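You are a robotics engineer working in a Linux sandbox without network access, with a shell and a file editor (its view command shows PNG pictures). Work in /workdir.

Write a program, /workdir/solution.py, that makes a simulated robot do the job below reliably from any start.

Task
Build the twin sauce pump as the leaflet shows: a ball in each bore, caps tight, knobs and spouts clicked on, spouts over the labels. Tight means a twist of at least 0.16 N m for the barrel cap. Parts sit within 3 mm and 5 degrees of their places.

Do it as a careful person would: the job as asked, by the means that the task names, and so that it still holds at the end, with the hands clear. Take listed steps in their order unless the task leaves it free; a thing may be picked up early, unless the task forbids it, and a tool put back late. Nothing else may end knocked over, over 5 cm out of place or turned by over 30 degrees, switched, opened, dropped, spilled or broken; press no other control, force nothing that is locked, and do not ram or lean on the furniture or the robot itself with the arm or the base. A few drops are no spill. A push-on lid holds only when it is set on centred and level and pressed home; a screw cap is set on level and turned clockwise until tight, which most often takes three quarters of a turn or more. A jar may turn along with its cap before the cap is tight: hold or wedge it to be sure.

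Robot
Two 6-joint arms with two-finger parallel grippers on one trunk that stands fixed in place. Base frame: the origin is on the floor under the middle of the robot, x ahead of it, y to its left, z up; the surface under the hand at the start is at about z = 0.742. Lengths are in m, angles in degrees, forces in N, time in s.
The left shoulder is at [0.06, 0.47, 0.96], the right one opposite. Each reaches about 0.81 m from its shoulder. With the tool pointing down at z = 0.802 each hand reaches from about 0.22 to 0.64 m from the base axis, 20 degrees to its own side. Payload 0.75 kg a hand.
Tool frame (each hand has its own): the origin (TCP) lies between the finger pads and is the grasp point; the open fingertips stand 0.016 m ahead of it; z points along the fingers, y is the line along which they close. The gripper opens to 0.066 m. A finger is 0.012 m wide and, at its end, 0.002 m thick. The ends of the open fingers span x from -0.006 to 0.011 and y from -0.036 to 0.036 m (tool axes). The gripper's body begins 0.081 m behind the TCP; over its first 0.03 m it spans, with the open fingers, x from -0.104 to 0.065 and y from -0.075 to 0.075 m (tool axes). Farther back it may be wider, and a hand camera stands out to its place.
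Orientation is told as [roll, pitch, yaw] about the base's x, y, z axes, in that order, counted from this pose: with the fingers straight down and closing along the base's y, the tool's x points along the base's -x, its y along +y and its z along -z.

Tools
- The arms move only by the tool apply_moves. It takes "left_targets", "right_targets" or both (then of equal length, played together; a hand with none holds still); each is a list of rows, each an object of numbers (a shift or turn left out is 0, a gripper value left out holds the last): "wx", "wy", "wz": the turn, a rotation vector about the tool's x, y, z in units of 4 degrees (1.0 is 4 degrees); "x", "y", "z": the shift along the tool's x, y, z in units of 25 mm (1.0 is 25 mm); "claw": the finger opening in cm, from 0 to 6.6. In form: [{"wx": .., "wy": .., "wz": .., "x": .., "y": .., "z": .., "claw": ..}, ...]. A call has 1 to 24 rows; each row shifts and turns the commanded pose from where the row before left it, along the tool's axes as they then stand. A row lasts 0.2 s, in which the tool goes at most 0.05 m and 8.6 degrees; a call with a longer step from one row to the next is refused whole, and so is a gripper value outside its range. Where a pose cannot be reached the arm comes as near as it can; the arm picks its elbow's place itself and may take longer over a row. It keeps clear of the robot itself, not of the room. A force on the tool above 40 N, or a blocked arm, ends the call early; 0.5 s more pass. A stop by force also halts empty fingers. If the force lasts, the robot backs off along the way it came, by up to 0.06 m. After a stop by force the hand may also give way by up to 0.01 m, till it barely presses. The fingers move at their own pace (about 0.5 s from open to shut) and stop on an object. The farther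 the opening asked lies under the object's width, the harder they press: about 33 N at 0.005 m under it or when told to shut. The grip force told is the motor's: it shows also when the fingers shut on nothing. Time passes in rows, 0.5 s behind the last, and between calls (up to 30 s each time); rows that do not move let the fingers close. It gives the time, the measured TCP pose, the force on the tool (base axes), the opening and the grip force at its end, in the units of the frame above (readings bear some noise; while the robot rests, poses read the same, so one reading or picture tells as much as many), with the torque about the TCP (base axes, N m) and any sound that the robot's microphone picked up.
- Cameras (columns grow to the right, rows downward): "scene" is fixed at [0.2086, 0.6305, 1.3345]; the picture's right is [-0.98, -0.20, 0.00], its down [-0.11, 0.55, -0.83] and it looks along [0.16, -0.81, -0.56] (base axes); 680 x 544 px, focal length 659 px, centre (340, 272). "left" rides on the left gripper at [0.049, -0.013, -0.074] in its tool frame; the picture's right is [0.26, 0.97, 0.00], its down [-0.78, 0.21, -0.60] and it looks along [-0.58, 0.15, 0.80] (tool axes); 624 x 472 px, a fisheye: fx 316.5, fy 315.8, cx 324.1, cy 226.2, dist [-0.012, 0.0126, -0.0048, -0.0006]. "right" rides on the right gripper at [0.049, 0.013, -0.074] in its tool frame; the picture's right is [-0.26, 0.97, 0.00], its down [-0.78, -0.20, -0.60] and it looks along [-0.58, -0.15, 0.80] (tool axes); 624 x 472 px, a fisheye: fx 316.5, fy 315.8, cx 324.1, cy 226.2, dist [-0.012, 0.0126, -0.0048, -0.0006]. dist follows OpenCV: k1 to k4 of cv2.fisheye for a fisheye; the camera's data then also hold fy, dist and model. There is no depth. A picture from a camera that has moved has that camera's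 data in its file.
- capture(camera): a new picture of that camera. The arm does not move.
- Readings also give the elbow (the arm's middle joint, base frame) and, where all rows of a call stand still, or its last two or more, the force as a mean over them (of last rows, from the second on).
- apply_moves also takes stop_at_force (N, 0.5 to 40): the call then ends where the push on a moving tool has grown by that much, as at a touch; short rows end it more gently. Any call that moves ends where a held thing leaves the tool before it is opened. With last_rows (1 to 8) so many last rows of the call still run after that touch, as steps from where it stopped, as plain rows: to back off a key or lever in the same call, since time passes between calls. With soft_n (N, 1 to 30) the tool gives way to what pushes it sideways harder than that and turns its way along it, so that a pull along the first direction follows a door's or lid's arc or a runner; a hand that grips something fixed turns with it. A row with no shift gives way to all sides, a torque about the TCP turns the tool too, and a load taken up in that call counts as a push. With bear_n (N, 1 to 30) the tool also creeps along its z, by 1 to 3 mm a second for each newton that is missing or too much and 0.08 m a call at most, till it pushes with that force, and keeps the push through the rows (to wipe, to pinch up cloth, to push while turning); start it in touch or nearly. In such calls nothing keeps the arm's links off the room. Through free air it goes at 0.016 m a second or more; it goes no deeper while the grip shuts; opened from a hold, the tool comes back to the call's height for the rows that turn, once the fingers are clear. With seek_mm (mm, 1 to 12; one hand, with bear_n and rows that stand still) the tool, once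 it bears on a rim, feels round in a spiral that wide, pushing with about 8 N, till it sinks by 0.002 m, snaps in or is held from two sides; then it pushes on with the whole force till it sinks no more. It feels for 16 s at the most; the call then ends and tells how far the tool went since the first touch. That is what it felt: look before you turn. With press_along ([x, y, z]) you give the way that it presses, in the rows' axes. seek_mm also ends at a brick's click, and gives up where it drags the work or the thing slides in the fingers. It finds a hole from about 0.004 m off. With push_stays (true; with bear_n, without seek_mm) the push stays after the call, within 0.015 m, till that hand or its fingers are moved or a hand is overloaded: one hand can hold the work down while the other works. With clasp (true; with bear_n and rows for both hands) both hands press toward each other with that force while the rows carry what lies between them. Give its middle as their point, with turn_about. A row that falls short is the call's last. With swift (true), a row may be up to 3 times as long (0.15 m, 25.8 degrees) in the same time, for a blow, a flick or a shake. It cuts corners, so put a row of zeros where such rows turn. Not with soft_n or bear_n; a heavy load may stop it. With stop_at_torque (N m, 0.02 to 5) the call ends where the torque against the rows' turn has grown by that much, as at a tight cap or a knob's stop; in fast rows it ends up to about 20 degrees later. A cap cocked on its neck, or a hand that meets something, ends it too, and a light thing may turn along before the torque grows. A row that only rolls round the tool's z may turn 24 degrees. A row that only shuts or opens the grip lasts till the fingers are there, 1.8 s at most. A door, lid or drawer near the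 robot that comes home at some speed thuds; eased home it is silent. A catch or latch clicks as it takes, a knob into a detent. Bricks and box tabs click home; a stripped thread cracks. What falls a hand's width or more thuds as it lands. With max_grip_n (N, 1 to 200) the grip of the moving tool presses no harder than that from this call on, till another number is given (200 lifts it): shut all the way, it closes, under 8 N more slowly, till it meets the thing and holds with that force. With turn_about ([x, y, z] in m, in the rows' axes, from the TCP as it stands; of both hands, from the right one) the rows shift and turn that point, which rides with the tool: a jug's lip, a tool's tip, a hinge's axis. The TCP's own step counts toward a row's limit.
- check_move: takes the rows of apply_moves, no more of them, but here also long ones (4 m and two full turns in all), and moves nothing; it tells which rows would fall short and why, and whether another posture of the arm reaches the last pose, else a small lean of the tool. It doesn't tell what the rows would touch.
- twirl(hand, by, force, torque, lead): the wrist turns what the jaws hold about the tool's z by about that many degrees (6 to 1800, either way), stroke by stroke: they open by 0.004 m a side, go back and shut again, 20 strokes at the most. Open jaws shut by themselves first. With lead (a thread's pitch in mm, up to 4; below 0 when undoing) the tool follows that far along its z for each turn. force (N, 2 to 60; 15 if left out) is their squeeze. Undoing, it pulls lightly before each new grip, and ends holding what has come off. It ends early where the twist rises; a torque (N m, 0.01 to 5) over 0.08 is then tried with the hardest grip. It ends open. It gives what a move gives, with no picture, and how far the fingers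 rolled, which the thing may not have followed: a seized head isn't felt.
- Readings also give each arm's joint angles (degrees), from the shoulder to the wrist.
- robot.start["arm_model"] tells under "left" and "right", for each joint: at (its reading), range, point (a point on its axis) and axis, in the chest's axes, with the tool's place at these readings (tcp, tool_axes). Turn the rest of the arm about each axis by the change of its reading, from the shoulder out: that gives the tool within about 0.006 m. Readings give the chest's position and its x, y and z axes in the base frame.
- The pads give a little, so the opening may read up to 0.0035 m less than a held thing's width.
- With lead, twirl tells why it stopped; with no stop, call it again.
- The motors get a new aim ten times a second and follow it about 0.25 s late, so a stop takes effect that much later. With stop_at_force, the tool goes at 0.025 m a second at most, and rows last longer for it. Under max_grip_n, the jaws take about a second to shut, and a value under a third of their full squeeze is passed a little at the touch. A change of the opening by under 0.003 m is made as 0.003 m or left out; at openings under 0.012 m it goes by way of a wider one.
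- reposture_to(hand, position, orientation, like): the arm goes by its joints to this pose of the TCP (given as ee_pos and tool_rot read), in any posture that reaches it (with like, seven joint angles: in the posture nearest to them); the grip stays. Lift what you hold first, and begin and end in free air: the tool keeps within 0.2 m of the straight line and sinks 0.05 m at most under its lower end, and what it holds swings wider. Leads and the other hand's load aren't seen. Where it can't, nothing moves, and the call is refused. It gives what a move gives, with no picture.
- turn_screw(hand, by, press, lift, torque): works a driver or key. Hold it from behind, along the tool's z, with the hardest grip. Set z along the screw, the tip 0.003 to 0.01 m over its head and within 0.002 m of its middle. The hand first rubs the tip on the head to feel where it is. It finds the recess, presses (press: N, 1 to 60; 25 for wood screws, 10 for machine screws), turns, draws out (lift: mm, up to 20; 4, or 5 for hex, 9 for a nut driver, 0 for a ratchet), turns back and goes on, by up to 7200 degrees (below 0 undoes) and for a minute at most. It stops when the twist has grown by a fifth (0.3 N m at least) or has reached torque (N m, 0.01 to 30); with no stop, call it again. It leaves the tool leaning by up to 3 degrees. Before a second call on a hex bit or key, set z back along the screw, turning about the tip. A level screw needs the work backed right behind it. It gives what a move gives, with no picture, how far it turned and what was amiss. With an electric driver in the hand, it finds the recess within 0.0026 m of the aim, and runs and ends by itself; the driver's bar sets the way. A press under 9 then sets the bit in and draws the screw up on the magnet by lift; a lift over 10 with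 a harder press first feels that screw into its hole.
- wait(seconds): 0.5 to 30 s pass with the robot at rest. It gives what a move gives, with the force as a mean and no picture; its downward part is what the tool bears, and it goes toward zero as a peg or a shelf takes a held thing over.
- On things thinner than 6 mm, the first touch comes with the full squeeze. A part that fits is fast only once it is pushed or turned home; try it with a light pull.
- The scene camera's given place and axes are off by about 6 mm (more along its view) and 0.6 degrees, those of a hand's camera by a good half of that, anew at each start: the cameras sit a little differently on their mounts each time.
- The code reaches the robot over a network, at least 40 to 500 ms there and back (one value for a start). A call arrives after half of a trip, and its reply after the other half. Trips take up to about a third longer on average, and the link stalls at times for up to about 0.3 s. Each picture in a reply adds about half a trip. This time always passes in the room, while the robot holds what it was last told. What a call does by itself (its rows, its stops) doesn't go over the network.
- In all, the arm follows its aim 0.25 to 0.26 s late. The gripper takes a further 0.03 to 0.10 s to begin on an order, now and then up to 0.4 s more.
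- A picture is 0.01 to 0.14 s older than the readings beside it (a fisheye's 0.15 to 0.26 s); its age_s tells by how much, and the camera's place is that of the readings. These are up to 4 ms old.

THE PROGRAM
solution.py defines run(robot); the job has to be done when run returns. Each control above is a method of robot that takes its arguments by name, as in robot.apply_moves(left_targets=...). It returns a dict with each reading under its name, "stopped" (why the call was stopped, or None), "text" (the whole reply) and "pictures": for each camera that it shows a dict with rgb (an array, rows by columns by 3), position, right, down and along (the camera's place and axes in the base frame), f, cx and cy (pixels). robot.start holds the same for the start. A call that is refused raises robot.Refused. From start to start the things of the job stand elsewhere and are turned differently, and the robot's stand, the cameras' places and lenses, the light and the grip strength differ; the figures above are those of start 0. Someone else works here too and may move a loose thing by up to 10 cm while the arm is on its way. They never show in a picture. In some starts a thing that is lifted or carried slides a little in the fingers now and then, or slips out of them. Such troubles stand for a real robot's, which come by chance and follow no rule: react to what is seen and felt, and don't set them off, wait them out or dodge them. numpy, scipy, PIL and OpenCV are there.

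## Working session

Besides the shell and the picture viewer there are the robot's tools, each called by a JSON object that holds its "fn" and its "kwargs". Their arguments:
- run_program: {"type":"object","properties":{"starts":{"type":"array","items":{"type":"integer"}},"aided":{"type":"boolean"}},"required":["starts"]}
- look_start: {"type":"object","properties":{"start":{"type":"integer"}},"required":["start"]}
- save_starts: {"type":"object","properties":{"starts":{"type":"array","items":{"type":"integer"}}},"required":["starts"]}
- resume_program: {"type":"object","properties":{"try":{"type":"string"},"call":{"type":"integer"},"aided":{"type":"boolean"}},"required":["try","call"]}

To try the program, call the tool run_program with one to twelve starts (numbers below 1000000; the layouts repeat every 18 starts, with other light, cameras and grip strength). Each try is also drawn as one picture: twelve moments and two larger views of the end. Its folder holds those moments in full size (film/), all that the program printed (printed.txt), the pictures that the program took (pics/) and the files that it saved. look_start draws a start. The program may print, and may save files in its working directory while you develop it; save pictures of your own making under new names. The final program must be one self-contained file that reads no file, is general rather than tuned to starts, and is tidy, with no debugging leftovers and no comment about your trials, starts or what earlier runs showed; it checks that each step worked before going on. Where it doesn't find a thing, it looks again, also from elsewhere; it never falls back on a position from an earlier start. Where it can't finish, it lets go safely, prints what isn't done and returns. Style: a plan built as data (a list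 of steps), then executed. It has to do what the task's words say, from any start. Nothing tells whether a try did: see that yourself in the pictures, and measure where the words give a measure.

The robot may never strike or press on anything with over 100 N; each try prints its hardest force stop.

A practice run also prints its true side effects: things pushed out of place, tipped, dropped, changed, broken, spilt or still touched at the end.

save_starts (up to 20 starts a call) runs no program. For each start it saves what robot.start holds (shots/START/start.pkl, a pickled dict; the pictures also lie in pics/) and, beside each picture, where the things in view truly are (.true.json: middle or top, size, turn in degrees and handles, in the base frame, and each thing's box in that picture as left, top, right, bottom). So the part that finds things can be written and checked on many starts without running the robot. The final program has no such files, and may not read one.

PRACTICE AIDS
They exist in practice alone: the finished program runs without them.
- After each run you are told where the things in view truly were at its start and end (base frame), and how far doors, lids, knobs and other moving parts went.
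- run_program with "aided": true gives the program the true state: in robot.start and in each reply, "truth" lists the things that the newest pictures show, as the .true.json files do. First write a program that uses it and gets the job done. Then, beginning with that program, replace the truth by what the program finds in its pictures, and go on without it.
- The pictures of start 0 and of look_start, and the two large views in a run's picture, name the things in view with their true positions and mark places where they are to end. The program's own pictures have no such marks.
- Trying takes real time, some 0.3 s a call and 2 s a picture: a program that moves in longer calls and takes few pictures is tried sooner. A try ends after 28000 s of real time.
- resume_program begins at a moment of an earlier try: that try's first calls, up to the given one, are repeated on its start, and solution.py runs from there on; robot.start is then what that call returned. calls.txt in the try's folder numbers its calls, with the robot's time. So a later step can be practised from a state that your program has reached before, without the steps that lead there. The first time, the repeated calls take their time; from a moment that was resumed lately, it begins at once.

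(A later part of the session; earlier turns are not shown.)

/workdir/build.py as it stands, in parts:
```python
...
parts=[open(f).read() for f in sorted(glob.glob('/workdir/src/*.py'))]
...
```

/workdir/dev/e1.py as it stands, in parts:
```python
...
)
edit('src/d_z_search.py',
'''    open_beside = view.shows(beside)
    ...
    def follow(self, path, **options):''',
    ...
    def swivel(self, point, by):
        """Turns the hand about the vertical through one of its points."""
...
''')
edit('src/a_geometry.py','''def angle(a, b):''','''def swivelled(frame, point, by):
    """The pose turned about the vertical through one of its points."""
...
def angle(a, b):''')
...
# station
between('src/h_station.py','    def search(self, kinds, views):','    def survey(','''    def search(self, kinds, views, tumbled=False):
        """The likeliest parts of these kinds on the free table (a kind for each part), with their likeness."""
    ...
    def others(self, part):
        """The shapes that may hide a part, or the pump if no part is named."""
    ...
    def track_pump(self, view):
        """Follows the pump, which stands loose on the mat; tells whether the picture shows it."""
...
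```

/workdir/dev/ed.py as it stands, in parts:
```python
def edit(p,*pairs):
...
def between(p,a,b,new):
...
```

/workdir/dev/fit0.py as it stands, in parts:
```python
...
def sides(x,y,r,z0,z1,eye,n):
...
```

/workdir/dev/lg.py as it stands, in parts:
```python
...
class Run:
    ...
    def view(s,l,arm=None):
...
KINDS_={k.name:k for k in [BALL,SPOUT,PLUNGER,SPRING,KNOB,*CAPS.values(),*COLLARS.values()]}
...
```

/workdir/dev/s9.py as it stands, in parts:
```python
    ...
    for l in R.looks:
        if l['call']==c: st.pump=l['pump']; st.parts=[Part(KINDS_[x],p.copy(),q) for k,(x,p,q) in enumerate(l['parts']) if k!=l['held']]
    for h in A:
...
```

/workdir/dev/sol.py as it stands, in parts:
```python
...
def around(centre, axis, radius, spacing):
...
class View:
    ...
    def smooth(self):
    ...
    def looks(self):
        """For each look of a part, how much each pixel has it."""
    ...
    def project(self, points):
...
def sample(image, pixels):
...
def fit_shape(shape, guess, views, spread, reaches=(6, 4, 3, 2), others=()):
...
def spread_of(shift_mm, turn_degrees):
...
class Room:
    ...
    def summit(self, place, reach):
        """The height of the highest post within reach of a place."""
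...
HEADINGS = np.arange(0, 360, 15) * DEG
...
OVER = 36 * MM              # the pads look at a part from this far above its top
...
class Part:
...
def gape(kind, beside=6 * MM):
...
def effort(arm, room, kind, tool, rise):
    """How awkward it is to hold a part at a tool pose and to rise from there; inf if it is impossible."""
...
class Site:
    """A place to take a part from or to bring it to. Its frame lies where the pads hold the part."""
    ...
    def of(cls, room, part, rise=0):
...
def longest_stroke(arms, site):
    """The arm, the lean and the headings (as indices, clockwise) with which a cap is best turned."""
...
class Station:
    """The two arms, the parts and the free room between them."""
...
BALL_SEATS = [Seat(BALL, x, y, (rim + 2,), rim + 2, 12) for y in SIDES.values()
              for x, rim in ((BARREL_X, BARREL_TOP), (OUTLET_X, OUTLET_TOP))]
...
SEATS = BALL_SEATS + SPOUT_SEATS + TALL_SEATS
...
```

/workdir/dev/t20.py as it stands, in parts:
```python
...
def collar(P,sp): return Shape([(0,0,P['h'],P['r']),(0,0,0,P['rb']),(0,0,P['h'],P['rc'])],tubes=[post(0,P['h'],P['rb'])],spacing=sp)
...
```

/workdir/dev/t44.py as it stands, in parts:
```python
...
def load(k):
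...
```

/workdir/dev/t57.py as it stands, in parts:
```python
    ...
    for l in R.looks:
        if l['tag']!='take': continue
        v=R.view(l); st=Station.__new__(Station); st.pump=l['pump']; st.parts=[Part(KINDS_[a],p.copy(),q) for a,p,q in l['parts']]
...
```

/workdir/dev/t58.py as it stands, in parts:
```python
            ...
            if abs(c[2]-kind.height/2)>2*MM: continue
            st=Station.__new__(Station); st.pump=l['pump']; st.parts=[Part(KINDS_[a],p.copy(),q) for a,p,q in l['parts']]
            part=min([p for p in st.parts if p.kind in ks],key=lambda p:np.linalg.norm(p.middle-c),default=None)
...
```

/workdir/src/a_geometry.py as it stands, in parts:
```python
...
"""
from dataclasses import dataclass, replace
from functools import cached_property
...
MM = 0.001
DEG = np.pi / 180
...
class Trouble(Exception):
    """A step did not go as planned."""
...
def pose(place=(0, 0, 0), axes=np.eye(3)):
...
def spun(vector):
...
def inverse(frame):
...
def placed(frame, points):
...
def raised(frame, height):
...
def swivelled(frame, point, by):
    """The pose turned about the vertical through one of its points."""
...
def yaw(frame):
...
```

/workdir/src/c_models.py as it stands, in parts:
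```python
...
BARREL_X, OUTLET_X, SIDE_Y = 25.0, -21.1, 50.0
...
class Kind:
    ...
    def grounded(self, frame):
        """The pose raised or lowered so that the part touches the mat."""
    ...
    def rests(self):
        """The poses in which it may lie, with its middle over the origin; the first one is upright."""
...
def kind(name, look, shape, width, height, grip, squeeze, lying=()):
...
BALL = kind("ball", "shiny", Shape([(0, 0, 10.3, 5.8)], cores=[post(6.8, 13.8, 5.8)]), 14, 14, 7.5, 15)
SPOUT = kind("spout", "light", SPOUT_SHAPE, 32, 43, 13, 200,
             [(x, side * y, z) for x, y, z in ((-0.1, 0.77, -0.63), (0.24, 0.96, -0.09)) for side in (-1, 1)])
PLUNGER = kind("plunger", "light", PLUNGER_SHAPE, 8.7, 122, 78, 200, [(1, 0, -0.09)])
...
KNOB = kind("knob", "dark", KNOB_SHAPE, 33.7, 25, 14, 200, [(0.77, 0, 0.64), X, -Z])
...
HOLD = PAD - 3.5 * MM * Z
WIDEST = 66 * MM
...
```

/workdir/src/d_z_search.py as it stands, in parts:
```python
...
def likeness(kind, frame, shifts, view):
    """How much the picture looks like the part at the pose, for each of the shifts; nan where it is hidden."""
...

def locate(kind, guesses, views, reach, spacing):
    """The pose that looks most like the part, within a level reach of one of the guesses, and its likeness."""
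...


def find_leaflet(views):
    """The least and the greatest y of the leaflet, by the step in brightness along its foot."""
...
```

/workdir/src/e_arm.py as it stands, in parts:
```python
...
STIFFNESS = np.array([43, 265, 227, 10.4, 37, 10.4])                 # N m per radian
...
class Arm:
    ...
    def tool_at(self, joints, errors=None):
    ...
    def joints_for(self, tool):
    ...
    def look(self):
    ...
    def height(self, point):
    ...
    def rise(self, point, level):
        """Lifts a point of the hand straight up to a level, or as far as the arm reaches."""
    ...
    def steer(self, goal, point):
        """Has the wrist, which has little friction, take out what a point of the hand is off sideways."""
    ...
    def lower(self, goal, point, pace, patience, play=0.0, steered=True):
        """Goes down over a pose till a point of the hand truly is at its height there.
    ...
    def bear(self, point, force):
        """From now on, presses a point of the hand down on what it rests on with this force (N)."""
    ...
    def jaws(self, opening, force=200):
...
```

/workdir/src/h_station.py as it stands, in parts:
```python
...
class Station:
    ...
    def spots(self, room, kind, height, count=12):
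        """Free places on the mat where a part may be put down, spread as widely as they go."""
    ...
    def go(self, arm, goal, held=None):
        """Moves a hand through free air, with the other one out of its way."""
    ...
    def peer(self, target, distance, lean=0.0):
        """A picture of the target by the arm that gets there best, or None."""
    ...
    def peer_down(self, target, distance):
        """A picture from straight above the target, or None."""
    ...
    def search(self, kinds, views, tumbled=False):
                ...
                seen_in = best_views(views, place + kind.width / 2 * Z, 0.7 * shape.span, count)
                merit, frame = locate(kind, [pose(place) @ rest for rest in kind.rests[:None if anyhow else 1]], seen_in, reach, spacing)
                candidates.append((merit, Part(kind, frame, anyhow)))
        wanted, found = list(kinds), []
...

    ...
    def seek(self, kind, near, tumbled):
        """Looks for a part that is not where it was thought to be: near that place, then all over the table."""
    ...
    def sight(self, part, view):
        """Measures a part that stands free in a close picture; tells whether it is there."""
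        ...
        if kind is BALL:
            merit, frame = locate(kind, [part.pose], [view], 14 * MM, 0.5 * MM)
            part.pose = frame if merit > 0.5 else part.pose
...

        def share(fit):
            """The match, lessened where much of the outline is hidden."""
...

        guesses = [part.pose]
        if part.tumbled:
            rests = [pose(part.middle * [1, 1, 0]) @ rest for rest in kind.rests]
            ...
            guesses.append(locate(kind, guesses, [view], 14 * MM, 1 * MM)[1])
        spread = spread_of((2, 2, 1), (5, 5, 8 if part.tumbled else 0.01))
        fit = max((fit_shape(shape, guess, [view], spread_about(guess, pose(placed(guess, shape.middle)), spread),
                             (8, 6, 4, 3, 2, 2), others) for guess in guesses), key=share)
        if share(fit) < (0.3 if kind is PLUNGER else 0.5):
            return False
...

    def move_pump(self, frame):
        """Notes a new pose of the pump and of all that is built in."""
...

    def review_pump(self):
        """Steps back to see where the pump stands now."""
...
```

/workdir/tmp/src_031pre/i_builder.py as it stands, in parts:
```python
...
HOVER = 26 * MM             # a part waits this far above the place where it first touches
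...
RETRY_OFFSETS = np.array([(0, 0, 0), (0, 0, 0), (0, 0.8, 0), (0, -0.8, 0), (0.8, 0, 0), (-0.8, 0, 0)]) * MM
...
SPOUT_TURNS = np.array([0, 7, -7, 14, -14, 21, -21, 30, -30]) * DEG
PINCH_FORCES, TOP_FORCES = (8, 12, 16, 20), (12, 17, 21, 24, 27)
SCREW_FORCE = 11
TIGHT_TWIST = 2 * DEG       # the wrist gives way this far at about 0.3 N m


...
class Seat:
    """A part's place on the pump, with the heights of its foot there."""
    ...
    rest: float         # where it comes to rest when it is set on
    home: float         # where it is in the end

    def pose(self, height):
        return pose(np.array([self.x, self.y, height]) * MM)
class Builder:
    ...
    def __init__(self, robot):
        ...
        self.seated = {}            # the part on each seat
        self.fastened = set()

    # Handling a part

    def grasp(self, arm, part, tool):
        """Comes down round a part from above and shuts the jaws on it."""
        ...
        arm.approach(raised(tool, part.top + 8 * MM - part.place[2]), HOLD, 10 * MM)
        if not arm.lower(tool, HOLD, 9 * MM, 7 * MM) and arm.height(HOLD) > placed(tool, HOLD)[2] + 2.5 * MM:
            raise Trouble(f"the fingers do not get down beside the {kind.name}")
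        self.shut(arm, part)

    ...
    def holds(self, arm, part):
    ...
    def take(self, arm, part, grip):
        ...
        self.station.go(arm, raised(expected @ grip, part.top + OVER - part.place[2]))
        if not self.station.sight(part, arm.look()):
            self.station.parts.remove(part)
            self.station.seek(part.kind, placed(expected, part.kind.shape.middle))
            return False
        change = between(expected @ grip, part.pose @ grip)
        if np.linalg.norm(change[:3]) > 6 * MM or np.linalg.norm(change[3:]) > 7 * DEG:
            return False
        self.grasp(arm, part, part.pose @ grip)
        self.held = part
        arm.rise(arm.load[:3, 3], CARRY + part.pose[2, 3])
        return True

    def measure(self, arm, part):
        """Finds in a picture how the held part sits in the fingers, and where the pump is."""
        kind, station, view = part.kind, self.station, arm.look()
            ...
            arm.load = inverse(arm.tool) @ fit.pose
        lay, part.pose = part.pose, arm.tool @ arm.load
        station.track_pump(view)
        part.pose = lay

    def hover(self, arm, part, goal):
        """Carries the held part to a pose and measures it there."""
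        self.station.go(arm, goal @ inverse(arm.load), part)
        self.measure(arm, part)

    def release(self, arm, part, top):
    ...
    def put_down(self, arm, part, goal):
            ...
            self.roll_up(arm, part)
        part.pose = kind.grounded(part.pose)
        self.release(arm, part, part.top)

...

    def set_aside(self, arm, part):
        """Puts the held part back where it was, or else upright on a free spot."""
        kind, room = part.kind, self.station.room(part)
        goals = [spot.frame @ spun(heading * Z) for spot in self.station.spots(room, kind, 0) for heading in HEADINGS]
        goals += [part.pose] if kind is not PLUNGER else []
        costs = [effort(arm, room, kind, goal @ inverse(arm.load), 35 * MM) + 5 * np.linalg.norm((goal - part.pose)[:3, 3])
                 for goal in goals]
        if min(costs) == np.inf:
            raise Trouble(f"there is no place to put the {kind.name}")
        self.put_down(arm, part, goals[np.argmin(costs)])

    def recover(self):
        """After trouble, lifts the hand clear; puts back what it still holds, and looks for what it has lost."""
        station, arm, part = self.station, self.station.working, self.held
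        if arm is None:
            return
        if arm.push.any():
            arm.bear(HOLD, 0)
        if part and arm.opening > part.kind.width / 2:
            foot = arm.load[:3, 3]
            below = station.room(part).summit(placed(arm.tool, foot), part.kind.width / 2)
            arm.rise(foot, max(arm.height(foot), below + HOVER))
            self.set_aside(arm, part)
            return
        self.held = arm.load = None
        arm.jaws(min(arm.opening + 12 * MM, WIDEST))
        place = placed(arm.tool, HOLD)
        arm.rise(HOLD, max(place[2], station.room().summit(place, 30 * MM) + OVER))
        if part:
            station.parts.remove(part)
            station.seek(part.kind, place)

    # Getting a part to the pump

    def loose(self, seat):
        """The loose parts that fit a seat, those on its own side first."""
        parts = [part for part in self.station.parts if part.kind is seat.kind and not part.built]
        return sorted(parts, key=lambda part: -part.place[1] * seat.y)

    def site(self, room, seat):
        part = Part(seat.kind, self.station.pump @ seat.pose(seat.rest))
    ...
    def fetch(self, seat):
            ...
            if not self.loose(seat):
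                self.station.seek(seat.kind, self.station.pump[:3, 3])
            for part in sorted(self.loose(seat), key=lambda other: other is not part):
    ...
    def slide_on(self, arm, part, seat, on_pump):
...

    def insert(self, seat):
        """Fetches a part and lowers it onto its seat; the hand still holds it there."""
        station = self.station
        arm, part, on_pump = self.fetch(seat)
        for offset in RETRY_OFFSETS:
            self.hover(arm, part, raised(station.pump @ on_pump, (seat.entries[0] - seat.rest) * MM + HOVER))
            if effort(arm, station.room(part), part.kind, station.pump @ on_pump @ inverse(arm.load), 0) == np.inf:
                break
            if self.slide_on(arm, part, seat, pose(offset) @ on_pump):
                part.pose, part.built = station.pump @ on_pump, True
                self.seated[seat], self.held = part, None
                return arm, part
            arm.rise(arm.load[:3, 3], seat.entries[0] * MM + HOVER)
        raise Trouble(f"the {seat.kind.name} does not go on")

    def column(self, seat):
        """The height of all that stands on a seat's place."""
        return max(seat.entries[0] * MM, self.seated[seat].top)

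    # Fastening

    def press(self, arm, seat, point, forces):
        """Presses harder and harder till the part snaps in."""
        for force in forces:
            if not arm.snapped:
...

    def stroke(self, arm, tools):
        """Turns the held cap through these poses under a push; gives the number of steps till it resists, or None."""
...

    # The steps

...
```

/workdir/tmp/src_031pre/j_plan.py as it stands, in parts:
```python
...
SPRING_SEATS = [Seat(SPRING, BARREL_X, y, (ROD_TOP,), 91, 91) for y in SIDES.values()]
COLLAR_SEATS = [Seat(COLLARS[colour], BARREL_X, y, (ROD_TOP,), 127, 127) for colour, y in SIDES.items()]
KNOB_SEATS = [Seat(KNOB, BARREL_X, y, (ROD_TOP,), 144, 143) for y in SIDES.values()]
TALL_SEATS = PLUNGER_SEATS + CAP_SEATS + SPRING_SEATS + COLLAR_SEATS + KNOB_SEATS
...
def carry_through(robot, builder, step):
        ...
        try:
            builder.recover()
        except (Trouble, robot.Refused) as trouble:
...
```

```bash
cd /workdir/dev && cat > e2.py <<'EOF'
from ed import *
between('src/d_z_search.py','def locate(kind, guesses','def find_leaflet','''def locate(kind, guesses, views, reach, spacing, count=1):
    """The poses that look most like the part, within a level reach of the guesses, with their likeness."""
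    ticks = np.arange(-round(reach / spacing), round(reach / spacing) + 1) * spacing
    shifts = np.stack(np.meshgrid(ticks, ticks, [0]), -1).reshape(-1, 3)
    found = []
    for guess in guesses:
        merits = np.array([likeness(kind, guess, shifts, view) for view in views])
        merit = np.nansum(merits, 0) / np.maximum(np.isfinite(merits).sum(0), 0.7 * len(views))
        peaks = np.flatnonzero(merit == cv2.dilate(merit.reshape(len(ticks), -1), np.ones((5, 5))).ravel())
        found += [(merit[k], pose(shifts[k]) @ guess) for k in peaks[np.argsort(-merit[peaks])[:count]]]
    return sorted(found, key=lambda entry: -entry[0])[:count]


''')
edit('src/h_station.py',
'''                merit, frame = locate(kind, [pose(place) @ rest for rest in kind.rests[:None if anyhow else 1]], seen_in, reach, spacing)
''','''                guesses = [pose(place) @ rest for rest in kind.rests[:None if anyhow else 1]]
                (merit, frame), = locate(kind, guesses, seen_in, reach, spacing)
''',
'merit, frame = locate(kind, [part.pose], [view], 14 * MM, 0.5 * MM)','(merit, frame), = locate(kind, [part.pose], [view], 14 * MM, 0.5 * MM)')
between('src/h_station.py','        guesses = [part.pose]\n        if part.tumbled','        spread = spread_of((2, 2, 1)','''        guesses = [part.pose] + [pose(part.middle * [1, 1, 0]) @ rest for rest in kind.rests if part.tumbled]
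        if shape.ragged:
            guesses = [frame for merit, frame in locate(kind, guesses, [view], 14 * MM, 1 * MM) if merit > 0.25]
        elif part.tumbled or kind is not PLUNGER:
            guesses = [part.pose] + [frame for _, frame in locate(kind, guesses, [view], 24 * MM, 2 * MM, 10 if part.tumbled else 4)]
''')
edit('src/h_station.py','''for guess in guesses), key=share)
        if share(fit) <''','''for guess in guesses), key=share, default=None)
        if fit is None or share(fit) <''')
EOF
python3 e2.py && cd .. && python3 build.py && cd dev && R="030_start0 030_start2 030_start3 030_start5 030_start6 030_start7 030_start10 030_start11 030_start17"; timeout 550 python3 t58.py knob,cap,collar,spring,ball $R; sed -i 's/Part(KINDS_\[a\],p.copy(),q)/Part(KINDS_[a],p.copy(),tumbled=a=="spout",built=q)/' t57.py t58.py; sed -i 's/Part(KINDS_\[x\],p.copy(),q)/Part(KINDS_[x],p.copy(),built=q)/' s9.py;  sed -i "s/if l\['tag'\]!='take': continue/if l['tag']!='take' or l['shot']>int(__import__('os').environ.get('N',140)): continue/" t57.py; timeout 500 python3 t57.py spout $R; python3 t57.py knob 030_start3 030_start11 030_start6
```

```text
030_start11 32 take ball True [-1.4  2.3  3.3] d 225
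ball 43 fail 0 rms 1.01 max 2.7
spring 47 fail 0 rms 1.02 max 2.3
collar 58 fail 0 rms 0.71 max 1.8
cap 42 fail 0 rms 1.11 max 1.9
knob 53 fail 0 rms 0.59 max 1.6
t 37.80203580856323
030_start0 45 spout True before [ 0.  -1.   1.5] after [-0.6  0.4  1.3] tilt 131.8
030_start0 46 spout True before [-0.6  0.4  1.3] after [-0.8 -0.1  1.3] tilt 130.8
030_start0 48 spout True before [11.5 13.1 -0.1] after [ 0.3 -0.2  0.4] tilt 0.0
030_start0 49 spout True before [ 0.3 -0.2  0.4] after [-0.2 -0.3  0.5] tilt 0.0
030_start0 53 spout True before [ 0.  -1.   1.5] after [-0.1 -0.6  1.6] tilt 129.4
030_start0 54 spout True before [-0.1 -0.6  1.6] after [-0.1 -0.7  1.3] tilt 129.2
030_start0 56 spout True before [-5.3 13.6 -0.1] after [-0.2 -0.1  0.4] tilt 0.0
030_start0 57 spout True before [-0.2 -0.1  0.4] after [ 0.  -0.8  0.5] tilt 0.0
030_start2 45 spout True before [1.  0.  1.5] after [-0.1 -0.5  1.1] tilt 129.2
030_start2 47 spout True before [-1.   0.4  1.5] after [-0.8 -1.6  1.6] tilt 127.8
030_start2 49 spout True before [13.  -3.6 -0.1] after [0.4 0.1 0.8] tilt 0.0
030_start2 50 spout True before [0.4 0.1 0.8] after [-0.   0.1  0.8] tilt 0.0
030_start2 54 spout True before [ 3.  -2.   1.5] after [0.1 0.1 2.1] tilt 127.3
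030_start2 69 spout True before [0.  0.  1.5] after [-0.5  0.   1.8] tilt 128.7
030_start2 70 spout True before [-0.5  0.   1.8] after [-0.5 -0.2  1.7] tilt 128.6
030_start2 72 spout True before [12.4 -4.7 -0.1] after [-0.1 -0.5  0.7] tilt 0.0
030_start2 73 spout True before [-0.1 -0.5  0.7] after [-0.3 -0.7  0.7] tilt 0.0
030_start3 45 spout True before [ 0.  -1.   1.5] after [-0.1  0.3  1.2] tilt 129.4
030_start3 46 spout True before [-0.1  0.3  1.2] after [0.1 0.3 1.6] tilt 129.4
030_start3 48 spout True before [ -3.4 -12.7  -0.1] after [-0.1  0.4  0.3] tilt 0.0
030_start3 49 spout True before [-0.1  0.4  0.3] after [-0.2  0.6  0.7] tilt 0.0
030_start3 53 spout True before [ 1.  -1.   1.5] after [ 0.5 -1.1  0.8] tilt 129.9
030_start3 55 spout True before [ 8.4  8.4 -0.1] after [-0.4 -0.7  0.4] tilt 0.0
030_start3 56 spout True before [-0.4 -0.7  0.4] after [-0.4 -0.7  0.6] tilt 0.0
030_start5 45 spout True before [-2.   1.   1.5] after [ 0.5 -0.7  1.4] tilt 131.0
030_start5 47 spout True before [15.5 -1.5 -0.1] after [1.3 0.  0.1] tilt 0.0
030_start5 48 spout True before [1.3 0.  0.1] after [1.5 0.2 0.1] tilt 0.0
030_start5 52 spout True before [-1.   0.   2.5] after [-2.   0.2  1.8] tilt 128.4
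030_start5 54 spout True before [ 8.4 12.4 -0.1] after [-0.1  0.   0.5] tilt 0.0
030_start5 55 spout True before [-0.1  0.   0.5] after [ 0.2 -0.3 -0.2] tilt 0.0
030_start6 45 spout True before [-1.  -1.   1.5] after [-0.  -1.1  1. ] tilt 131.4
030_start6 47 spout True before [15.1 -5.  -0.1] after [ 0.2 -0.1  0.4] tilt 0.0
030_start6 48 spout True before [ 0.2 -0.1  0.4] after [-0.  -0.4  0.6] tilt 0.0
030_start6 53 spout True before [1.  0.  1.5] after [-0.4 -0.   1.1] tilt 129.6
030_start6 55 spout True before [ 0.5 -0.4  1.6] after [ 0.6 -0.7  1. ] tilt 129.8
030_start6 57 spout True before [15.6 -6.6 -0.1] after [ 0.5 -0.7  0.3] tilt 0.0
030_start6 58 spout True before [ 0.5 -0.7  0.3] after [ 0.3 -0.2 -0.4] tilt 0.0
030_start7 45 spout True before [1.  0.  3.5] after [0.5 1.5 0.5] tilt 90.2
030_start7 60 spout True before [ 2.  -4.   3.5] after [0.4 1.6 1.3] tilt 89.8
030_start7 75 spout True before [-1.   0.   3.5] after [0.9 1.7 0.6] tilt 90.1
030_start7 90 spout True before [-1.  -1.   3.5] after [0.7 1.6 1.2] tilt 90.0
030_start7 105 spout True before [-1.  -1.   3.5] after [0.7 1.6 0.8] tilt 90.2
030_start7 120 spout True before [ 2.  -4.   3.5] after [0.3 1.7 1.1] tilt 89.9
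030_start7 135 spout True before [-1.   0.   3.5] after [0.6 1.5 0.7] tilt 89.9
030_start10 45 spout True before [2.  1.  1.5] after [0.7 0.2 0.9] tilt 128.0
030_start10 47 spout True before [ 0.5 -0.4  1.6] after [-0.5 -0.7  2.1] tilt 130.3
030_start10 48 spout True before [-0.5 -0.7  2.1] after [ 0.5 -0.1  0.9] tilt 131.8
030_start10 50 spout True before [16.1 -8.8 -0.1] after [ 1.2 -0.8 -0.2] tilt 0.0
030_start10 51 spout True before [ 1.2 -0.8 -0.2] after [ 0.8 -0.7 -0.1] tilt 0.0
030_start10 55 spout True before [-1.  -1.   1.5] after [ 0.4 -0.   0.7] tilt 129.4
030_start10 57 spout True before [10.  12.  -0.1] after [ 0.9 -0.5  0.6] tilt 0.0
030_start10 58 spout True before [ 0.9 -0.5  0.6] after [ 0.3 -0.6  0.3] tilt 0.0
030_start11 45 spout True before [0.  1.  1.5] after [ 0.5 -0.   1.7] tilt 127.8
030_start11 46 spout True before [ 0.5 -0.   1.7] after [ 0.8 -0.4  1.6] tilt 128.0
030_start11 48 spout True before [15.  -8.4 -0.1] after [ 1.3 -0.1  0.8] tilt 0.0
030_start11 49 spout True before [ 1.3 -0.1  0.8] after [0.7 0.1 0.8] tilt 0.0
030_start11 53 spout True before [-1.   0.   1.5] after [0.1 0.1 1.1] tilt 129.9
030_start11 55 spout True before [ 4.8 14.  -0.1] after [-1.   0.1  0.3] tilt 0.0
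030_start11 56 spout True before [-1.   0.1  0.3] after [-0.8 -0.   0.2] tilt 0.0
030_start17 45 spout True before [-2.   1.   1.5] after [-0.3  0.1  0.6] tilt 128.7
030_start17 47 spout True before [12.6 -3.6 -0.1] after [-0.4  1.5  0.5] tilt 0.0
030_start17 48 spout True before [-0.4  1.5  0.5] after [-0.5  0.3  0.7] tilt 0.0
030_start17 52 spout True before [ 1.  -2.   1.5] after [-0.1 -0.2  1. ] tilt 130.2
030_start17 54 spout True before [-0.1 16.3 -0.1] after [-0.3  0.3  0.4] tilt 0.0
030_start17 55 spout True before [-0.3  0.3  0.4] after [-0.1 -0.1  0.1] tilt 0.0
030_start3 105 knob True before [-0.5  1.5  0.5] after [-0.2 -0.1  0.3] tilt 0.0
030_start3 109 knob True before [-1.5  0.5  0.5] after [-0.3 -0.4  0.5] tilt 0.0
030_start3 114 knob True before [-20.5  -1.    0.5] after [-0.4 -0.4  0.7] tilt 0.0
030_start3 129 knob True before [-5.5 -2.5  0.5] after [-0.2 -0.3  0.7] tilt 0.0
030_start3 134 knob True before [-22.   -1.5   0.5] after [-0.4 -0.3  0.8] tilt 0.0
030_start11 109 knob True before [-2.5 -2.   0.5] after [-0.6  0.1  0.2] tilt 0.0
030_start11 124 knob True before [-4.5 -1.   0.5] after [-0.3  0.3  0.5] tilt 0.0
030_start11 139 knob True before [-21.    6.5   0.5] after [-0.4  0.5  0.5] tilt 0.0
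030_start6 110 knob False before [14.  97.   0.5] after [14.  97.   0.5] tilt 0.0
030_start6 115 knob True before [ 1.  -1.   0.5] after [ 0.9 -0.5  1.2] tilt 0.0
030_start6 119 knob True before [0.5 0.  0.5] after [ 0.7 -0.7  0.2] tilt 0.0
030_start6 123 knob True before [0.5 2.  0.5] after [ 0.  -0.6 -0.3] tilt 0.0
```

```bash
cd /workdir/dev && cat > t60.py <<'EOF'
from lg import *
RUNS=('030_start0','030_start2','030_start3','030_start5','030_start6','030_start7','030_start10','030_start11','030_start17')
for n in RUNS:
    R=Run(n+'/'); o=[]
    for l in R.looks:
        if l['stack'][0] in(1,2,3,4) and l['tag']=='peer':
            s=BALL_SEATS[l['stack'][0]-1]; v=R.view(l); st=Station.__new__(Station); st.pump=l['pump']; st.parts=[]; st.track_pump(v)
            c=placed(st.pump@s.pose(s.home),[0,0,0.007]); a=angle(v.eye-c,Z)/DEG
            if a>9: continue
            disc=np.vstack([around(c,Z,r*MM,0.7*MM)[0] for r in(0.8,1.6,2.4,3.2,4,4.8)]); rim=around(placed(st.pump@s.pose(s.entries[0]-2.5),[0,0,0]),Z,(15 if s.x>0 else 10.2)*MM,MM)[0]
            g=v.smooth.mean(2); d=sample(g,v.project(disc)[None])[0]; r=np.median(sample(g,v.project(rim)[None]))
            o.append('%s%s a%.0f q25 %.2f med %.2f sh %.2f'%('E' if 'empty' in l['stack'] else 'B','b' if s.x>0 else 'o',a,np.quantile(d,.25)/r,np.median(d)/r,sample(v.looks['shiny'],v.project(disc)[None]).mean()))
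    print(n,' | '.join(o))
for n in RUNS:
    R=Run(n+'/'); o=[]
    for l in R.looks:
        k=l['stack'][0]
        if k in(14,15,16,17) and l['tag']=='hover' and l['stack'][-3]=='insert':
            s=SEATS[k-4]; v=R.view(l); st=Station.__new__(Station); st.pump=l['pump']; st.parts=[Part(KINDS_[a],p.copy(),built=q) for a,p,q in l['parts']]
            st.parts[l['held']].pose=l['tool']@l['load']; st.track_pump(v)
            part=min([p for p in st.parts if p.built and p.kind is s.kind],key=lambda p:abs(p.pose[1,3]-s.y*MM)); g=st.pump@s.pose(s.home)
            f=fit_shape(s.kind.shape,g,[v],spread_of((1,1,2),(1,1,4)),(8,6,4,3,2,2),st.others(part))
            o.append('%s m%.2f n%d z%.0f like %.2f'%(s.kind.name,f.match,f.count,f.pose[2,3]/MM,likeness(s.kind,g,np.zeros((1,3)),v)[0]))
    print(n,' | '.join(o))
EOF
python3 t60.py
```

```text
030_start0 Bo a3 q25 0.31 med 0.35 sh 0.81
030_start2 Eb a6 q25 0.36 med 0.49 sh 0.31 | Bb a4 q25 0.15 med 0.20 sh 0.78 | Eo a4 q25 0.51 med 0.76 sh 0.89 | Bo a4 q25 0.24 med 0.28 sh 0.93
030_start3 Eb a8 q25 0.35 med 0.45 sh 0.14 | Bb a7 q25 0.18 med 0.22 sh 0.49 | Eo a6 q25 0.53 med 0.79 sh 0.86 | Bo a5 q25 0.26 med 0.30 sh 0.79 | Bo a7 q25 0.21 med 0.25 sh 0.88
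030_start5 Bo a9 q25 0.22 med 0.27 sh 0.87
030_start6 Eo a7 q25 0.45 med 0.63 sh 0.84 | Bo a6 q25 0.28 med 0.31 sh 0.89
030_start7 Bo a7 q25 0.24 med 0.29 sh 0.97
030_start10 
030_start11 
030_start17 
030_start0 spring m0.83 n59 z90 like 0.61 | spring m0.97 n59 z90 like 0.59 | red collar m0.66 n98 z127 like 0.74 | yellow collar m0.74 n73 z128 like 0.35
030_start2 spring m0.93 n61 z91 like 0.61 | spring m0.87 n60 z89 like 0.49 | spring m0.90 n60 z89 like 0.61 | red collar m0.77 n39 z127 like 0.07 | yellow collar m0.81 n72 z127 like 0.42
030_start3 spring m0.96 n55 z91 like 0.52 | spring m0.98 n57 z90 like 0.52 | red collar m0.86 n94 z127 like 0.78
030_start5 
030_start6 spring m0.96 n69 z91 like 0.55 | spring m0.85 n59 z90 like 0.47 | red collar m0.78 n97 z127 like 0.82 | yellow collar m0.17 n98 z126 like 0.00
030_start7 
030_start10 spring m0.74 n82 z92 like 0.62 | spring m0.82 n60 z89 like 0.59 | red collar m0.00 n0 z127 like 0.00 | yellow collar m0.82 n99 z128 like 0.80
030_start11 spring m0.88 n59 z89 like 0.58 | spring m0.90 n59 z88 like 0.62 | red collar m0.83 n95 z127 like 0.67
030_start17 
```

```bash
cd /workdir/dev && cat > e3.py <<'EOF'
from ed import *
B='src/i_builder.py'
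edit(B,'''TIGHT_TWIST = 2 * DEG       # the wrist gives way this far at about 0.3 N m
''','''# Twists on a cap as the wrist reads them (N m), with up to 0.15 of its own friction in them.
FREE_TWIST, FIRM_TWIST, HARD_TWIST = 0.2, 0.31, 0.42
''',
'''    home: float         # where it is in the end
''','''    home: float         # where it is in the end
    base: "Seat" = None     # the seat of a loose part that it comes to lie on
''',
'''        self.fastened = set()
''','''        self.fastened = set()
        self.doubted = set()        # seats that need another look
''',
'''        if not arm.lower(tool, HOLD, 9 * MM, 7 * MM) and arm.height(HOLD) > placed(tool, HOLD)[2] + 2.5 * MM:
''','''        arm.lower(tool, HOLD, 9 * MM, 7 * MM)
        if arm.height(HOLD) > placed(tool, HOLD)[2] + (2.5 if kind is BALL else 4.5) * MM:
''',
'''        if not self.station.sight(part, arm.look()):
            self.station.parts.remove(part)
            self.station.seek(part.kind, placed(expected, part.kind.shape.middle))
            return False
''','''        if not self.station.sight(part, arm.look()) and not part.sure:
            self.station.parts.remove(part)
            found = self.station.seek(part.kind, part.middle, part.tumbled)
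            found.sure = np.linalg.norm(found.middle - part.middle) < 8 * MM
            return False
''',
'''        self.grasp(arm, part, part.pose @ grip)
        self.held = part
''','''        part.sure = False
        self.grasp(arm, part, part.pose @ grip)
        self.held = part
''',
'''        lay, part.pose = part.pose, arm.tool @ arm.load
        station.track_pump(view)
        part.pose = lay
''','''        lay, part.pose = part.pose, arm.tool @ arm.load
        station.track_pump(view)
        if base and self.sits(base, base.home, view) is False:
            self.doubted.add(base)
        part.pose = lay
''',
'''    def measure(self, arm, part):
        """Finds in a picture how the held part sits in the fingers, and where the pump is."""''',
'''    def measure(self, arm, part, base=None):
        """Finds in a picture how the held part sits in the fingers, where the pump is and whether a base is on it."""''',
'''    def hover(self, arm, part, goal):''','''    def hover(self, arm, part, goal, base=None):''',
'''        self.station.go(arm, goal @ inverse(arm.load), part)
        self.measure(arm, part)
''','''        self.station.go(arm, goal @ inverse(arm.load), part)
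        self.measure(arm, part, base)
''',
'''        part.pose = kind.grounded(part.pose)
        self.release''','''        part.pose, part.tumbled = kind.grounded(part.pose), part.tumbled or tilt > 15 * DEG
        self.release''')
between(B,'    def set_aside(','    # Getting a part to the pump','''    def set_aside(self, arm, part):
        """Lifts the held part clear and puts it back on the table where it was, or else upright on a free spot."""
        kind, room, foot = part.kind, self.station.room(part), arm.load[:3, 3]
        arm.rise(foot, max(arm.height(foot), room.summit(placed(arm.tool, foot), kind.width / 2) + HOVER))
        goals = [spot.frame @ spun(heading * Z) for spot in self.station.spots(room, kind, 0) for heading in HEADINGS]
        goals += [part.pose] if abs((kind.grounded(part.pose) - part.pose)[2, 3]) < 6 * MM else []
        costs = [effort(arm, room, kind, goal @ inverse(arm.load), 35 * MM) + 5 * np.linalg.norm((goal - part.pose)[:3, 3])
                 for goal in goals]
        if min(costs) == np.inf:
            raise Trouble(f"there is no place to put the {kind.name}")
        self.put_down(arm, part, goals[np.argmin(costs)])

    def let_go(self, arm):
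        """Sets down whatever is in the jaws right where it is, opens them and lifts them clear."""
        if self.held and arm.opening > 3 * MM:
            with suppress(Trouble):
                arm.lower(raised(arm.tool_at(arm.wish), 8 * MM - arm.height(HOLD)), HOLD, 8 * MM, 3 * MM, 6 * MM, steered=False)
        self.held = arm.load = None
        arm.jaws(min(max(arm.opening + 12 * MM, 30 * MM), WIDEST))
        place = placed(arm.tool, HOLD)
        arm.rise(HOLD, max(place[2], self.station.room().summit(place, 30 * MM) + OVER))

    def recover(self, seat):
        """After trouble, gets the hand empty and clear, and finds the pump and a lost part again."""
        station, arm, part = self.station, self.station.working, self.held
        if arm is None:
            return
        if arm.force:
            arm.bear(HOLD, 0)
        if part and self.holds(arm, part):
            with suppress(Trouble):
                self.set_aside(arm, part)
        place, lost = placed(arm.tool, HOLD), self.held
        if lost:
            station.parts.remove(lost)
        self.let_go(arm)
        station.review_pump()
        if lost and isinstance(seat, Seat) and lost.kind is seat.kind:
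            station.parts.append(lost)
            self.seat(lost, seat, seat.pose(seat.rest))
            if self.confirm(seat, seat.rest):
                return
            station.parts.remove(self.seated.pop(seat))
        if lost:
            station.seek(lost.kind, place, tumbled=True)

''')
edit(B,'self.station.seek(seat.kind, self.station.pump[:3, 3])','self.station.seek(seat.kind, self.station.pump[:3, 3], tumbled=True)')
between(B,'    def insert(self, seat):','    def column(','''    def insert(self, seat):
        """Fetches a part and lowers it onto its seat; the hand still holds it there."""
        station, base = self.station, seat.base
        if base and (base in self.doubted or base not in self.seated):
            self.set_on(base)
            base = None if base in self.doubted else base
        arm, part, on_pump = self.fetch(seat)
        for offset in RETRY_OFFSETS:
            self.hover(arm, part, raised(station.pump @ on_pump, (seat.entries[0] - seat.rest) * MM + HOVER), base)
            if base in self.doubted:
                raise Trouble(f"the {base.kind.name} is not seen on its rod")
            if effort(arm, station.room(part), part.kind, station.pump @ on_pump @ inverse(arm.load), 0) == np.inf:
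                break
            if self.slide_on(arm, part, seat, pose(offset) @ on_pump):
                self.seat(part, seat, on_pump)
                return arm, part
            arm.rise(arm.load[:3, 3], seat.entries[0] * MM + HOVER)
        raise Trouble(f"the {seat.kind.name} does not go on")

    def seat(self, part, seat, on_pump):
        part.pose, part.built, part.tumbled = self.station.pump @ on_pump, True, False
        self.seated[seat], self.held = part, None

''')
between(B,'    def stroke(self, arm, tools):','    # The steps','''    def stroke(self, arm, axis, span):
        """Turns the held cap clockwise under a push; gives how far it turned and whether it came tight."""
        arm.bear(HOLD, SCREW_FORCE)
        centre, turned, twists = arm.tool, 0, [0, 0, 0]
        while turned < span - DEG:
            step = min(span - turned, (15 if twists[-1] < FREE_TWIST else 5) * DEG)
            if np.hypot(*(placed(arm.tool, axis) - placed(centre, axis))[:2]) > 2 * MM:
                arm.steer(swivelled(centre, axis, -turned), axis)
            arm.swivel(axis, -step, max(0, placed(arm.tool_at(arm.wish), axis)[2] - arm.height(axis)))
            turned += step
            twists.append(arm.torque)
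            if twists[-1] > HARD_TWIST or min(twists[-3:]) > FIRM_TWIST:
                arm.swivel(axis, twists[-1] / STIFFNESS[5])
                return turned, True
        return turned, False

    def tighten(self, seat):
        """Screws a cap down stroke by stroke, till it is tight."""
        station, part = self.station, self.seated[seat]
        over = self.column(seat) + 15 * MM - part.place[2]
        site = Site.of(station.room(part), part, over)
        arm, lean, indices = longest_stroke(self.arms, site)
        if arm is None:
            raise Trouble(f"no hand can turn the {part.kind.name}")
        axis = HOLD if lean else HOLD * Z       # an upright hand turns by its last joint alone
        first = pose(axes=site.tool(indices[0], lean)[:3, :3]) @ pose(-axis)
        arm.jaws(gape(part.kind, 8 * MM))
        station.go(arm, raised(pose(part.place) @ first, over))
        total = 0
        while total < 1200 * DEG:
            view = arm.look()
            station.track_pump(view)
            station.track_by(part, view)
            self.grasp(arm, part, pose(part.place) @ first)
            turned, tight = self.stroke(arm, axis, (len(indices) - 1) * HEADINGS[1])
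            total += turned
            part.pose[2, 3] = max(seat.home * MM, part.pose[2, 3] - turned / (2 * np.pi) * PITCH)
            arm.bear(HOLD, 0)
            arm.jaws(gape(part.kind, 8 * MM))
            arm.load = None
            if tight:
                arm.rise(HOLD, self.column(seat) + 20 * MM)
                self.fastened.add(seat)
                return
            lifted = raised(pose(part.place) @ first, 18 * MM)
            backs = np.linspace(-turned, 0, int(turned / HEADINGS[1]) + 2)
            arm.follow([arm.joints_for(swivelled(lifted, axis, by)) for by in backs], rest=3)
        raise Trouble(f"the {part.kind.name} does not get tight")

    # Checking

    def inspect(self, seat, height):
        """Pictures of a seat: first from where the hand is, then from other sides."""
        station, place = self.station, placed(self.station.pump @ seat.pose(height), seat.kind.shape.middle)
        if seat.kind is BALL:
            yield from filter(None, (station.peer_down(place, distance) for distance in (0.2, 0.23)))
            return
        if station.working:
            yield station.working.look()
        yield from filter(None, (station.peer(place, 0.2, lean * DEG) for lean in (10, 30)))

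    def sits(self, seat, height, view):
        """Whether the picture shows the part on its seat at this height; None if the seat is hidden."""
        part, guess = self.seated[seat], self.station.pump @ seat.pose(height)
        if part.kind is BALL:
            return ball_in_bore(view, guess, seat.entries[0] * MM - 2.5 * MM, seat.x == BARREL_X)
        others = self.station.others(part)
        fit = max((fit_shape(part.kind.shape, guess @ spun(by * Z), [view], spread_of((1, 1, 2), (1, 1, 4)), (8, 6, 4, 3, 2, 2), others)
                   for by in (SPOUT_TURNS if part.kind is SPOUT else [0])), key=lambda fit: fit.match)
        if fit.count < 30:
            return None
        if fit.match < 0.45 or fit.pose[2, 3] > guess[2, 3] + (3 if seat in self.fastened else 5) * MM:
            return False
        part.pose = guess @ spun(yaw(inverse(guess) @ fit.pose) * Z) if part.kind is SPOUT else guess
        return True

    def confirm(self, seat, height):
        """Looks, from several sides if need be, whether the part is on its seat at this height."""
        for view in self.inspect(seat, height):
            self.station.track_pump(view)
            if self.sits(seat, height, view):
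                return True
        return False

    def check(self, seat, height):
        """Makes sure of a seat. A part that isn't seen there counts as loose again, and is then looked for."""
        station, part = self.station, self.seated[seat]
        if self.confirm(seat, height):
            return
        if part.kind is BALL:
            try:
                station.seek(BALL, part.middle, tumbled=False)
            except Trouble:
                return          # it is nowhere else, so it is in the bore
            station.parts.remove(self.seated.pop(seat))
        elif seat in self.fastened:
            self.fastened.remove(seat)
        else:
            self.seated.pop(seat).built = False
        self.doubted.discard(seat)
        raise Trouble(f"the {part.kind.name} is not seen in its place")

''')
edit(B,'SCREW_FORCE = 11\n','SCREW_FORCE = 11\nPITCH = 3 * MM\n')
edit('src/h_station.py','''    def review_pump(self):''','''    def track_by(self, part, view):
        """Follows the pump by a part that is built in, where a picture shows little else."""
        expected = part.pose
        self.sight(part, view)
        shift, part.pose = (part.pose - expected)[:3, 3], expected
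        self.move_pump(pose(shift) @ self.pump)

    def review_pump(self):''')
edit('src/d_z_search.py','''def find_leaflet(views):''','''def ball_in_bore(view, seat, rim_height, wide):
    """Whether a picture from above shows a ball, which is far darker than the bottom of an empty bore."""
    def brightness(height, radii):
        centre = np.r_[seat[:2, 3], height]
        points = np.vstack([around(centre, Z, radius * MM, 0.7 * MM)[0] for radius in radii])
        return np.median(sample(view.smooth, view.project(points)[None]).mean(2))

    ratio = brightness(seat[2, 3] + BALL.width / 2, np.arange(0.8, 5, 0.8)) / brightness(rim_height, [15 if wide else 10.2])
    return bool(ratio < (0.34 if wide else 0.48))


def find_leaflet(views):''')
edit('src/a_geometry.py','from dataclasses','from contextlib import suppress\nfrom dataclasses')
edit('src/j_plan.py','''(ROD_TOP,), 127, 127) for colour, y in SIDES.items()]''','''(ROD_TOP,), 127, 127, spring)
                for (colour, y), spring in zip(SIDES.items(), SPRING_SEATS)]''',
'''[Seat(KNOB, BARREL_X, y, (ROD_TOP,), 144, 143) for y in SIDES.values()]''','''[Seat(KNOB, BARREL_X, collar.y, (ROD_TOP,), 144, 143, collar) for collar in COLLAR_SEATS]''',
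'builder.recover()','builder.recover(subject)')
EOF
python3 e3.py && cd .. && python3 build.py && sed -n '/# The steps/,$p' src/i_builder.py | head -80
```

```text
    # The steps

    def get_ready(self, seats):
        self.station.survey([seat.kind for seat in seats if seat.kind is not PLUNGER])

    def make_room(self, seats):
        """Brings forward the parts that the pump will hem in once it has grown."""
        station = self.station
        planned = [Part(seat.kind, station.pump @ seat.pose(seat.home)) for seat in seats]
        for part in [part for part in station.parts if not part.built and part.kind is not PLUNGER]:
            last = max(k for k, seat in enumerate(seats) if seat.kind is part.kind)
            for _ in range(3):
                if part not in station.parts:
                    break
                start = Site.finest(station.room(part), part, self.arms)
                later = station.room(part, *[other for other in station.parts if other.kind is PLUNGER], planned=planned[:last])
                if Site.of(later, part).easiest(self.arms).cost <= start.easiest(self.arms).cost + RELAY_COST:
                    break
                spots = station.spots(station.room(part, planned=planned[:last]), part.kind, part.kind.grip)
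                move = relay(self.arms, start, spots, onward_to(self.arms, self.site(later, seats[last])))
                goal = self.carry_out(part, move) if move.cost < np.inf else None
                if goal is not None:
                    self.put_down(move.arm, part, goal)

    def set_on(self, seat):
        if seat not in self.seated:
            arm, part = self.insert(seat)
            self.release(arm, part, self.column(seat))
        self.check(seat, seat.home)

    def click_on(self, seat):
        if seat not in self.seated:
            arm, part = self.insert(seat)
            if part.kind is SPOUT:
                self.square(arm, part)
            self.press(arm, seat, arm.load[:3, 3], PINCH_FORCES)
            self.release(arm, part, self.column(seat))
        if seat not in self.fastened:
            self.check(seat, seat.rest)
            self.press_on_top(seat)
        self.check(seat, seat.home)
        if seat not in self.fastened:
            raise Trouble(f"the {seat.kind.name} does not click")
        for _ in range(3):
            if abs(yaw(inverse(self.station.pump) @ self.seated[seat].pose)) < 3 * DEG:
                return
            self.aim_spout(seat)
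            self.check(seat, seat.home)
        raise Trouble("the spout does not turn over its label")

    def screw_on(self, seat):
        if seat not in self.seated:
            arm, part = self.insert(seat)
            self.release(arm, part, self.column(seat))
            self.check(seat, seat.rest)
        if seat not in self.fastened:
            self.tighten(seat)
        self.check(seat, seat.home)

    def finish(self, _):
        if self.station.working:
            self.station.park(self.station.working)
```

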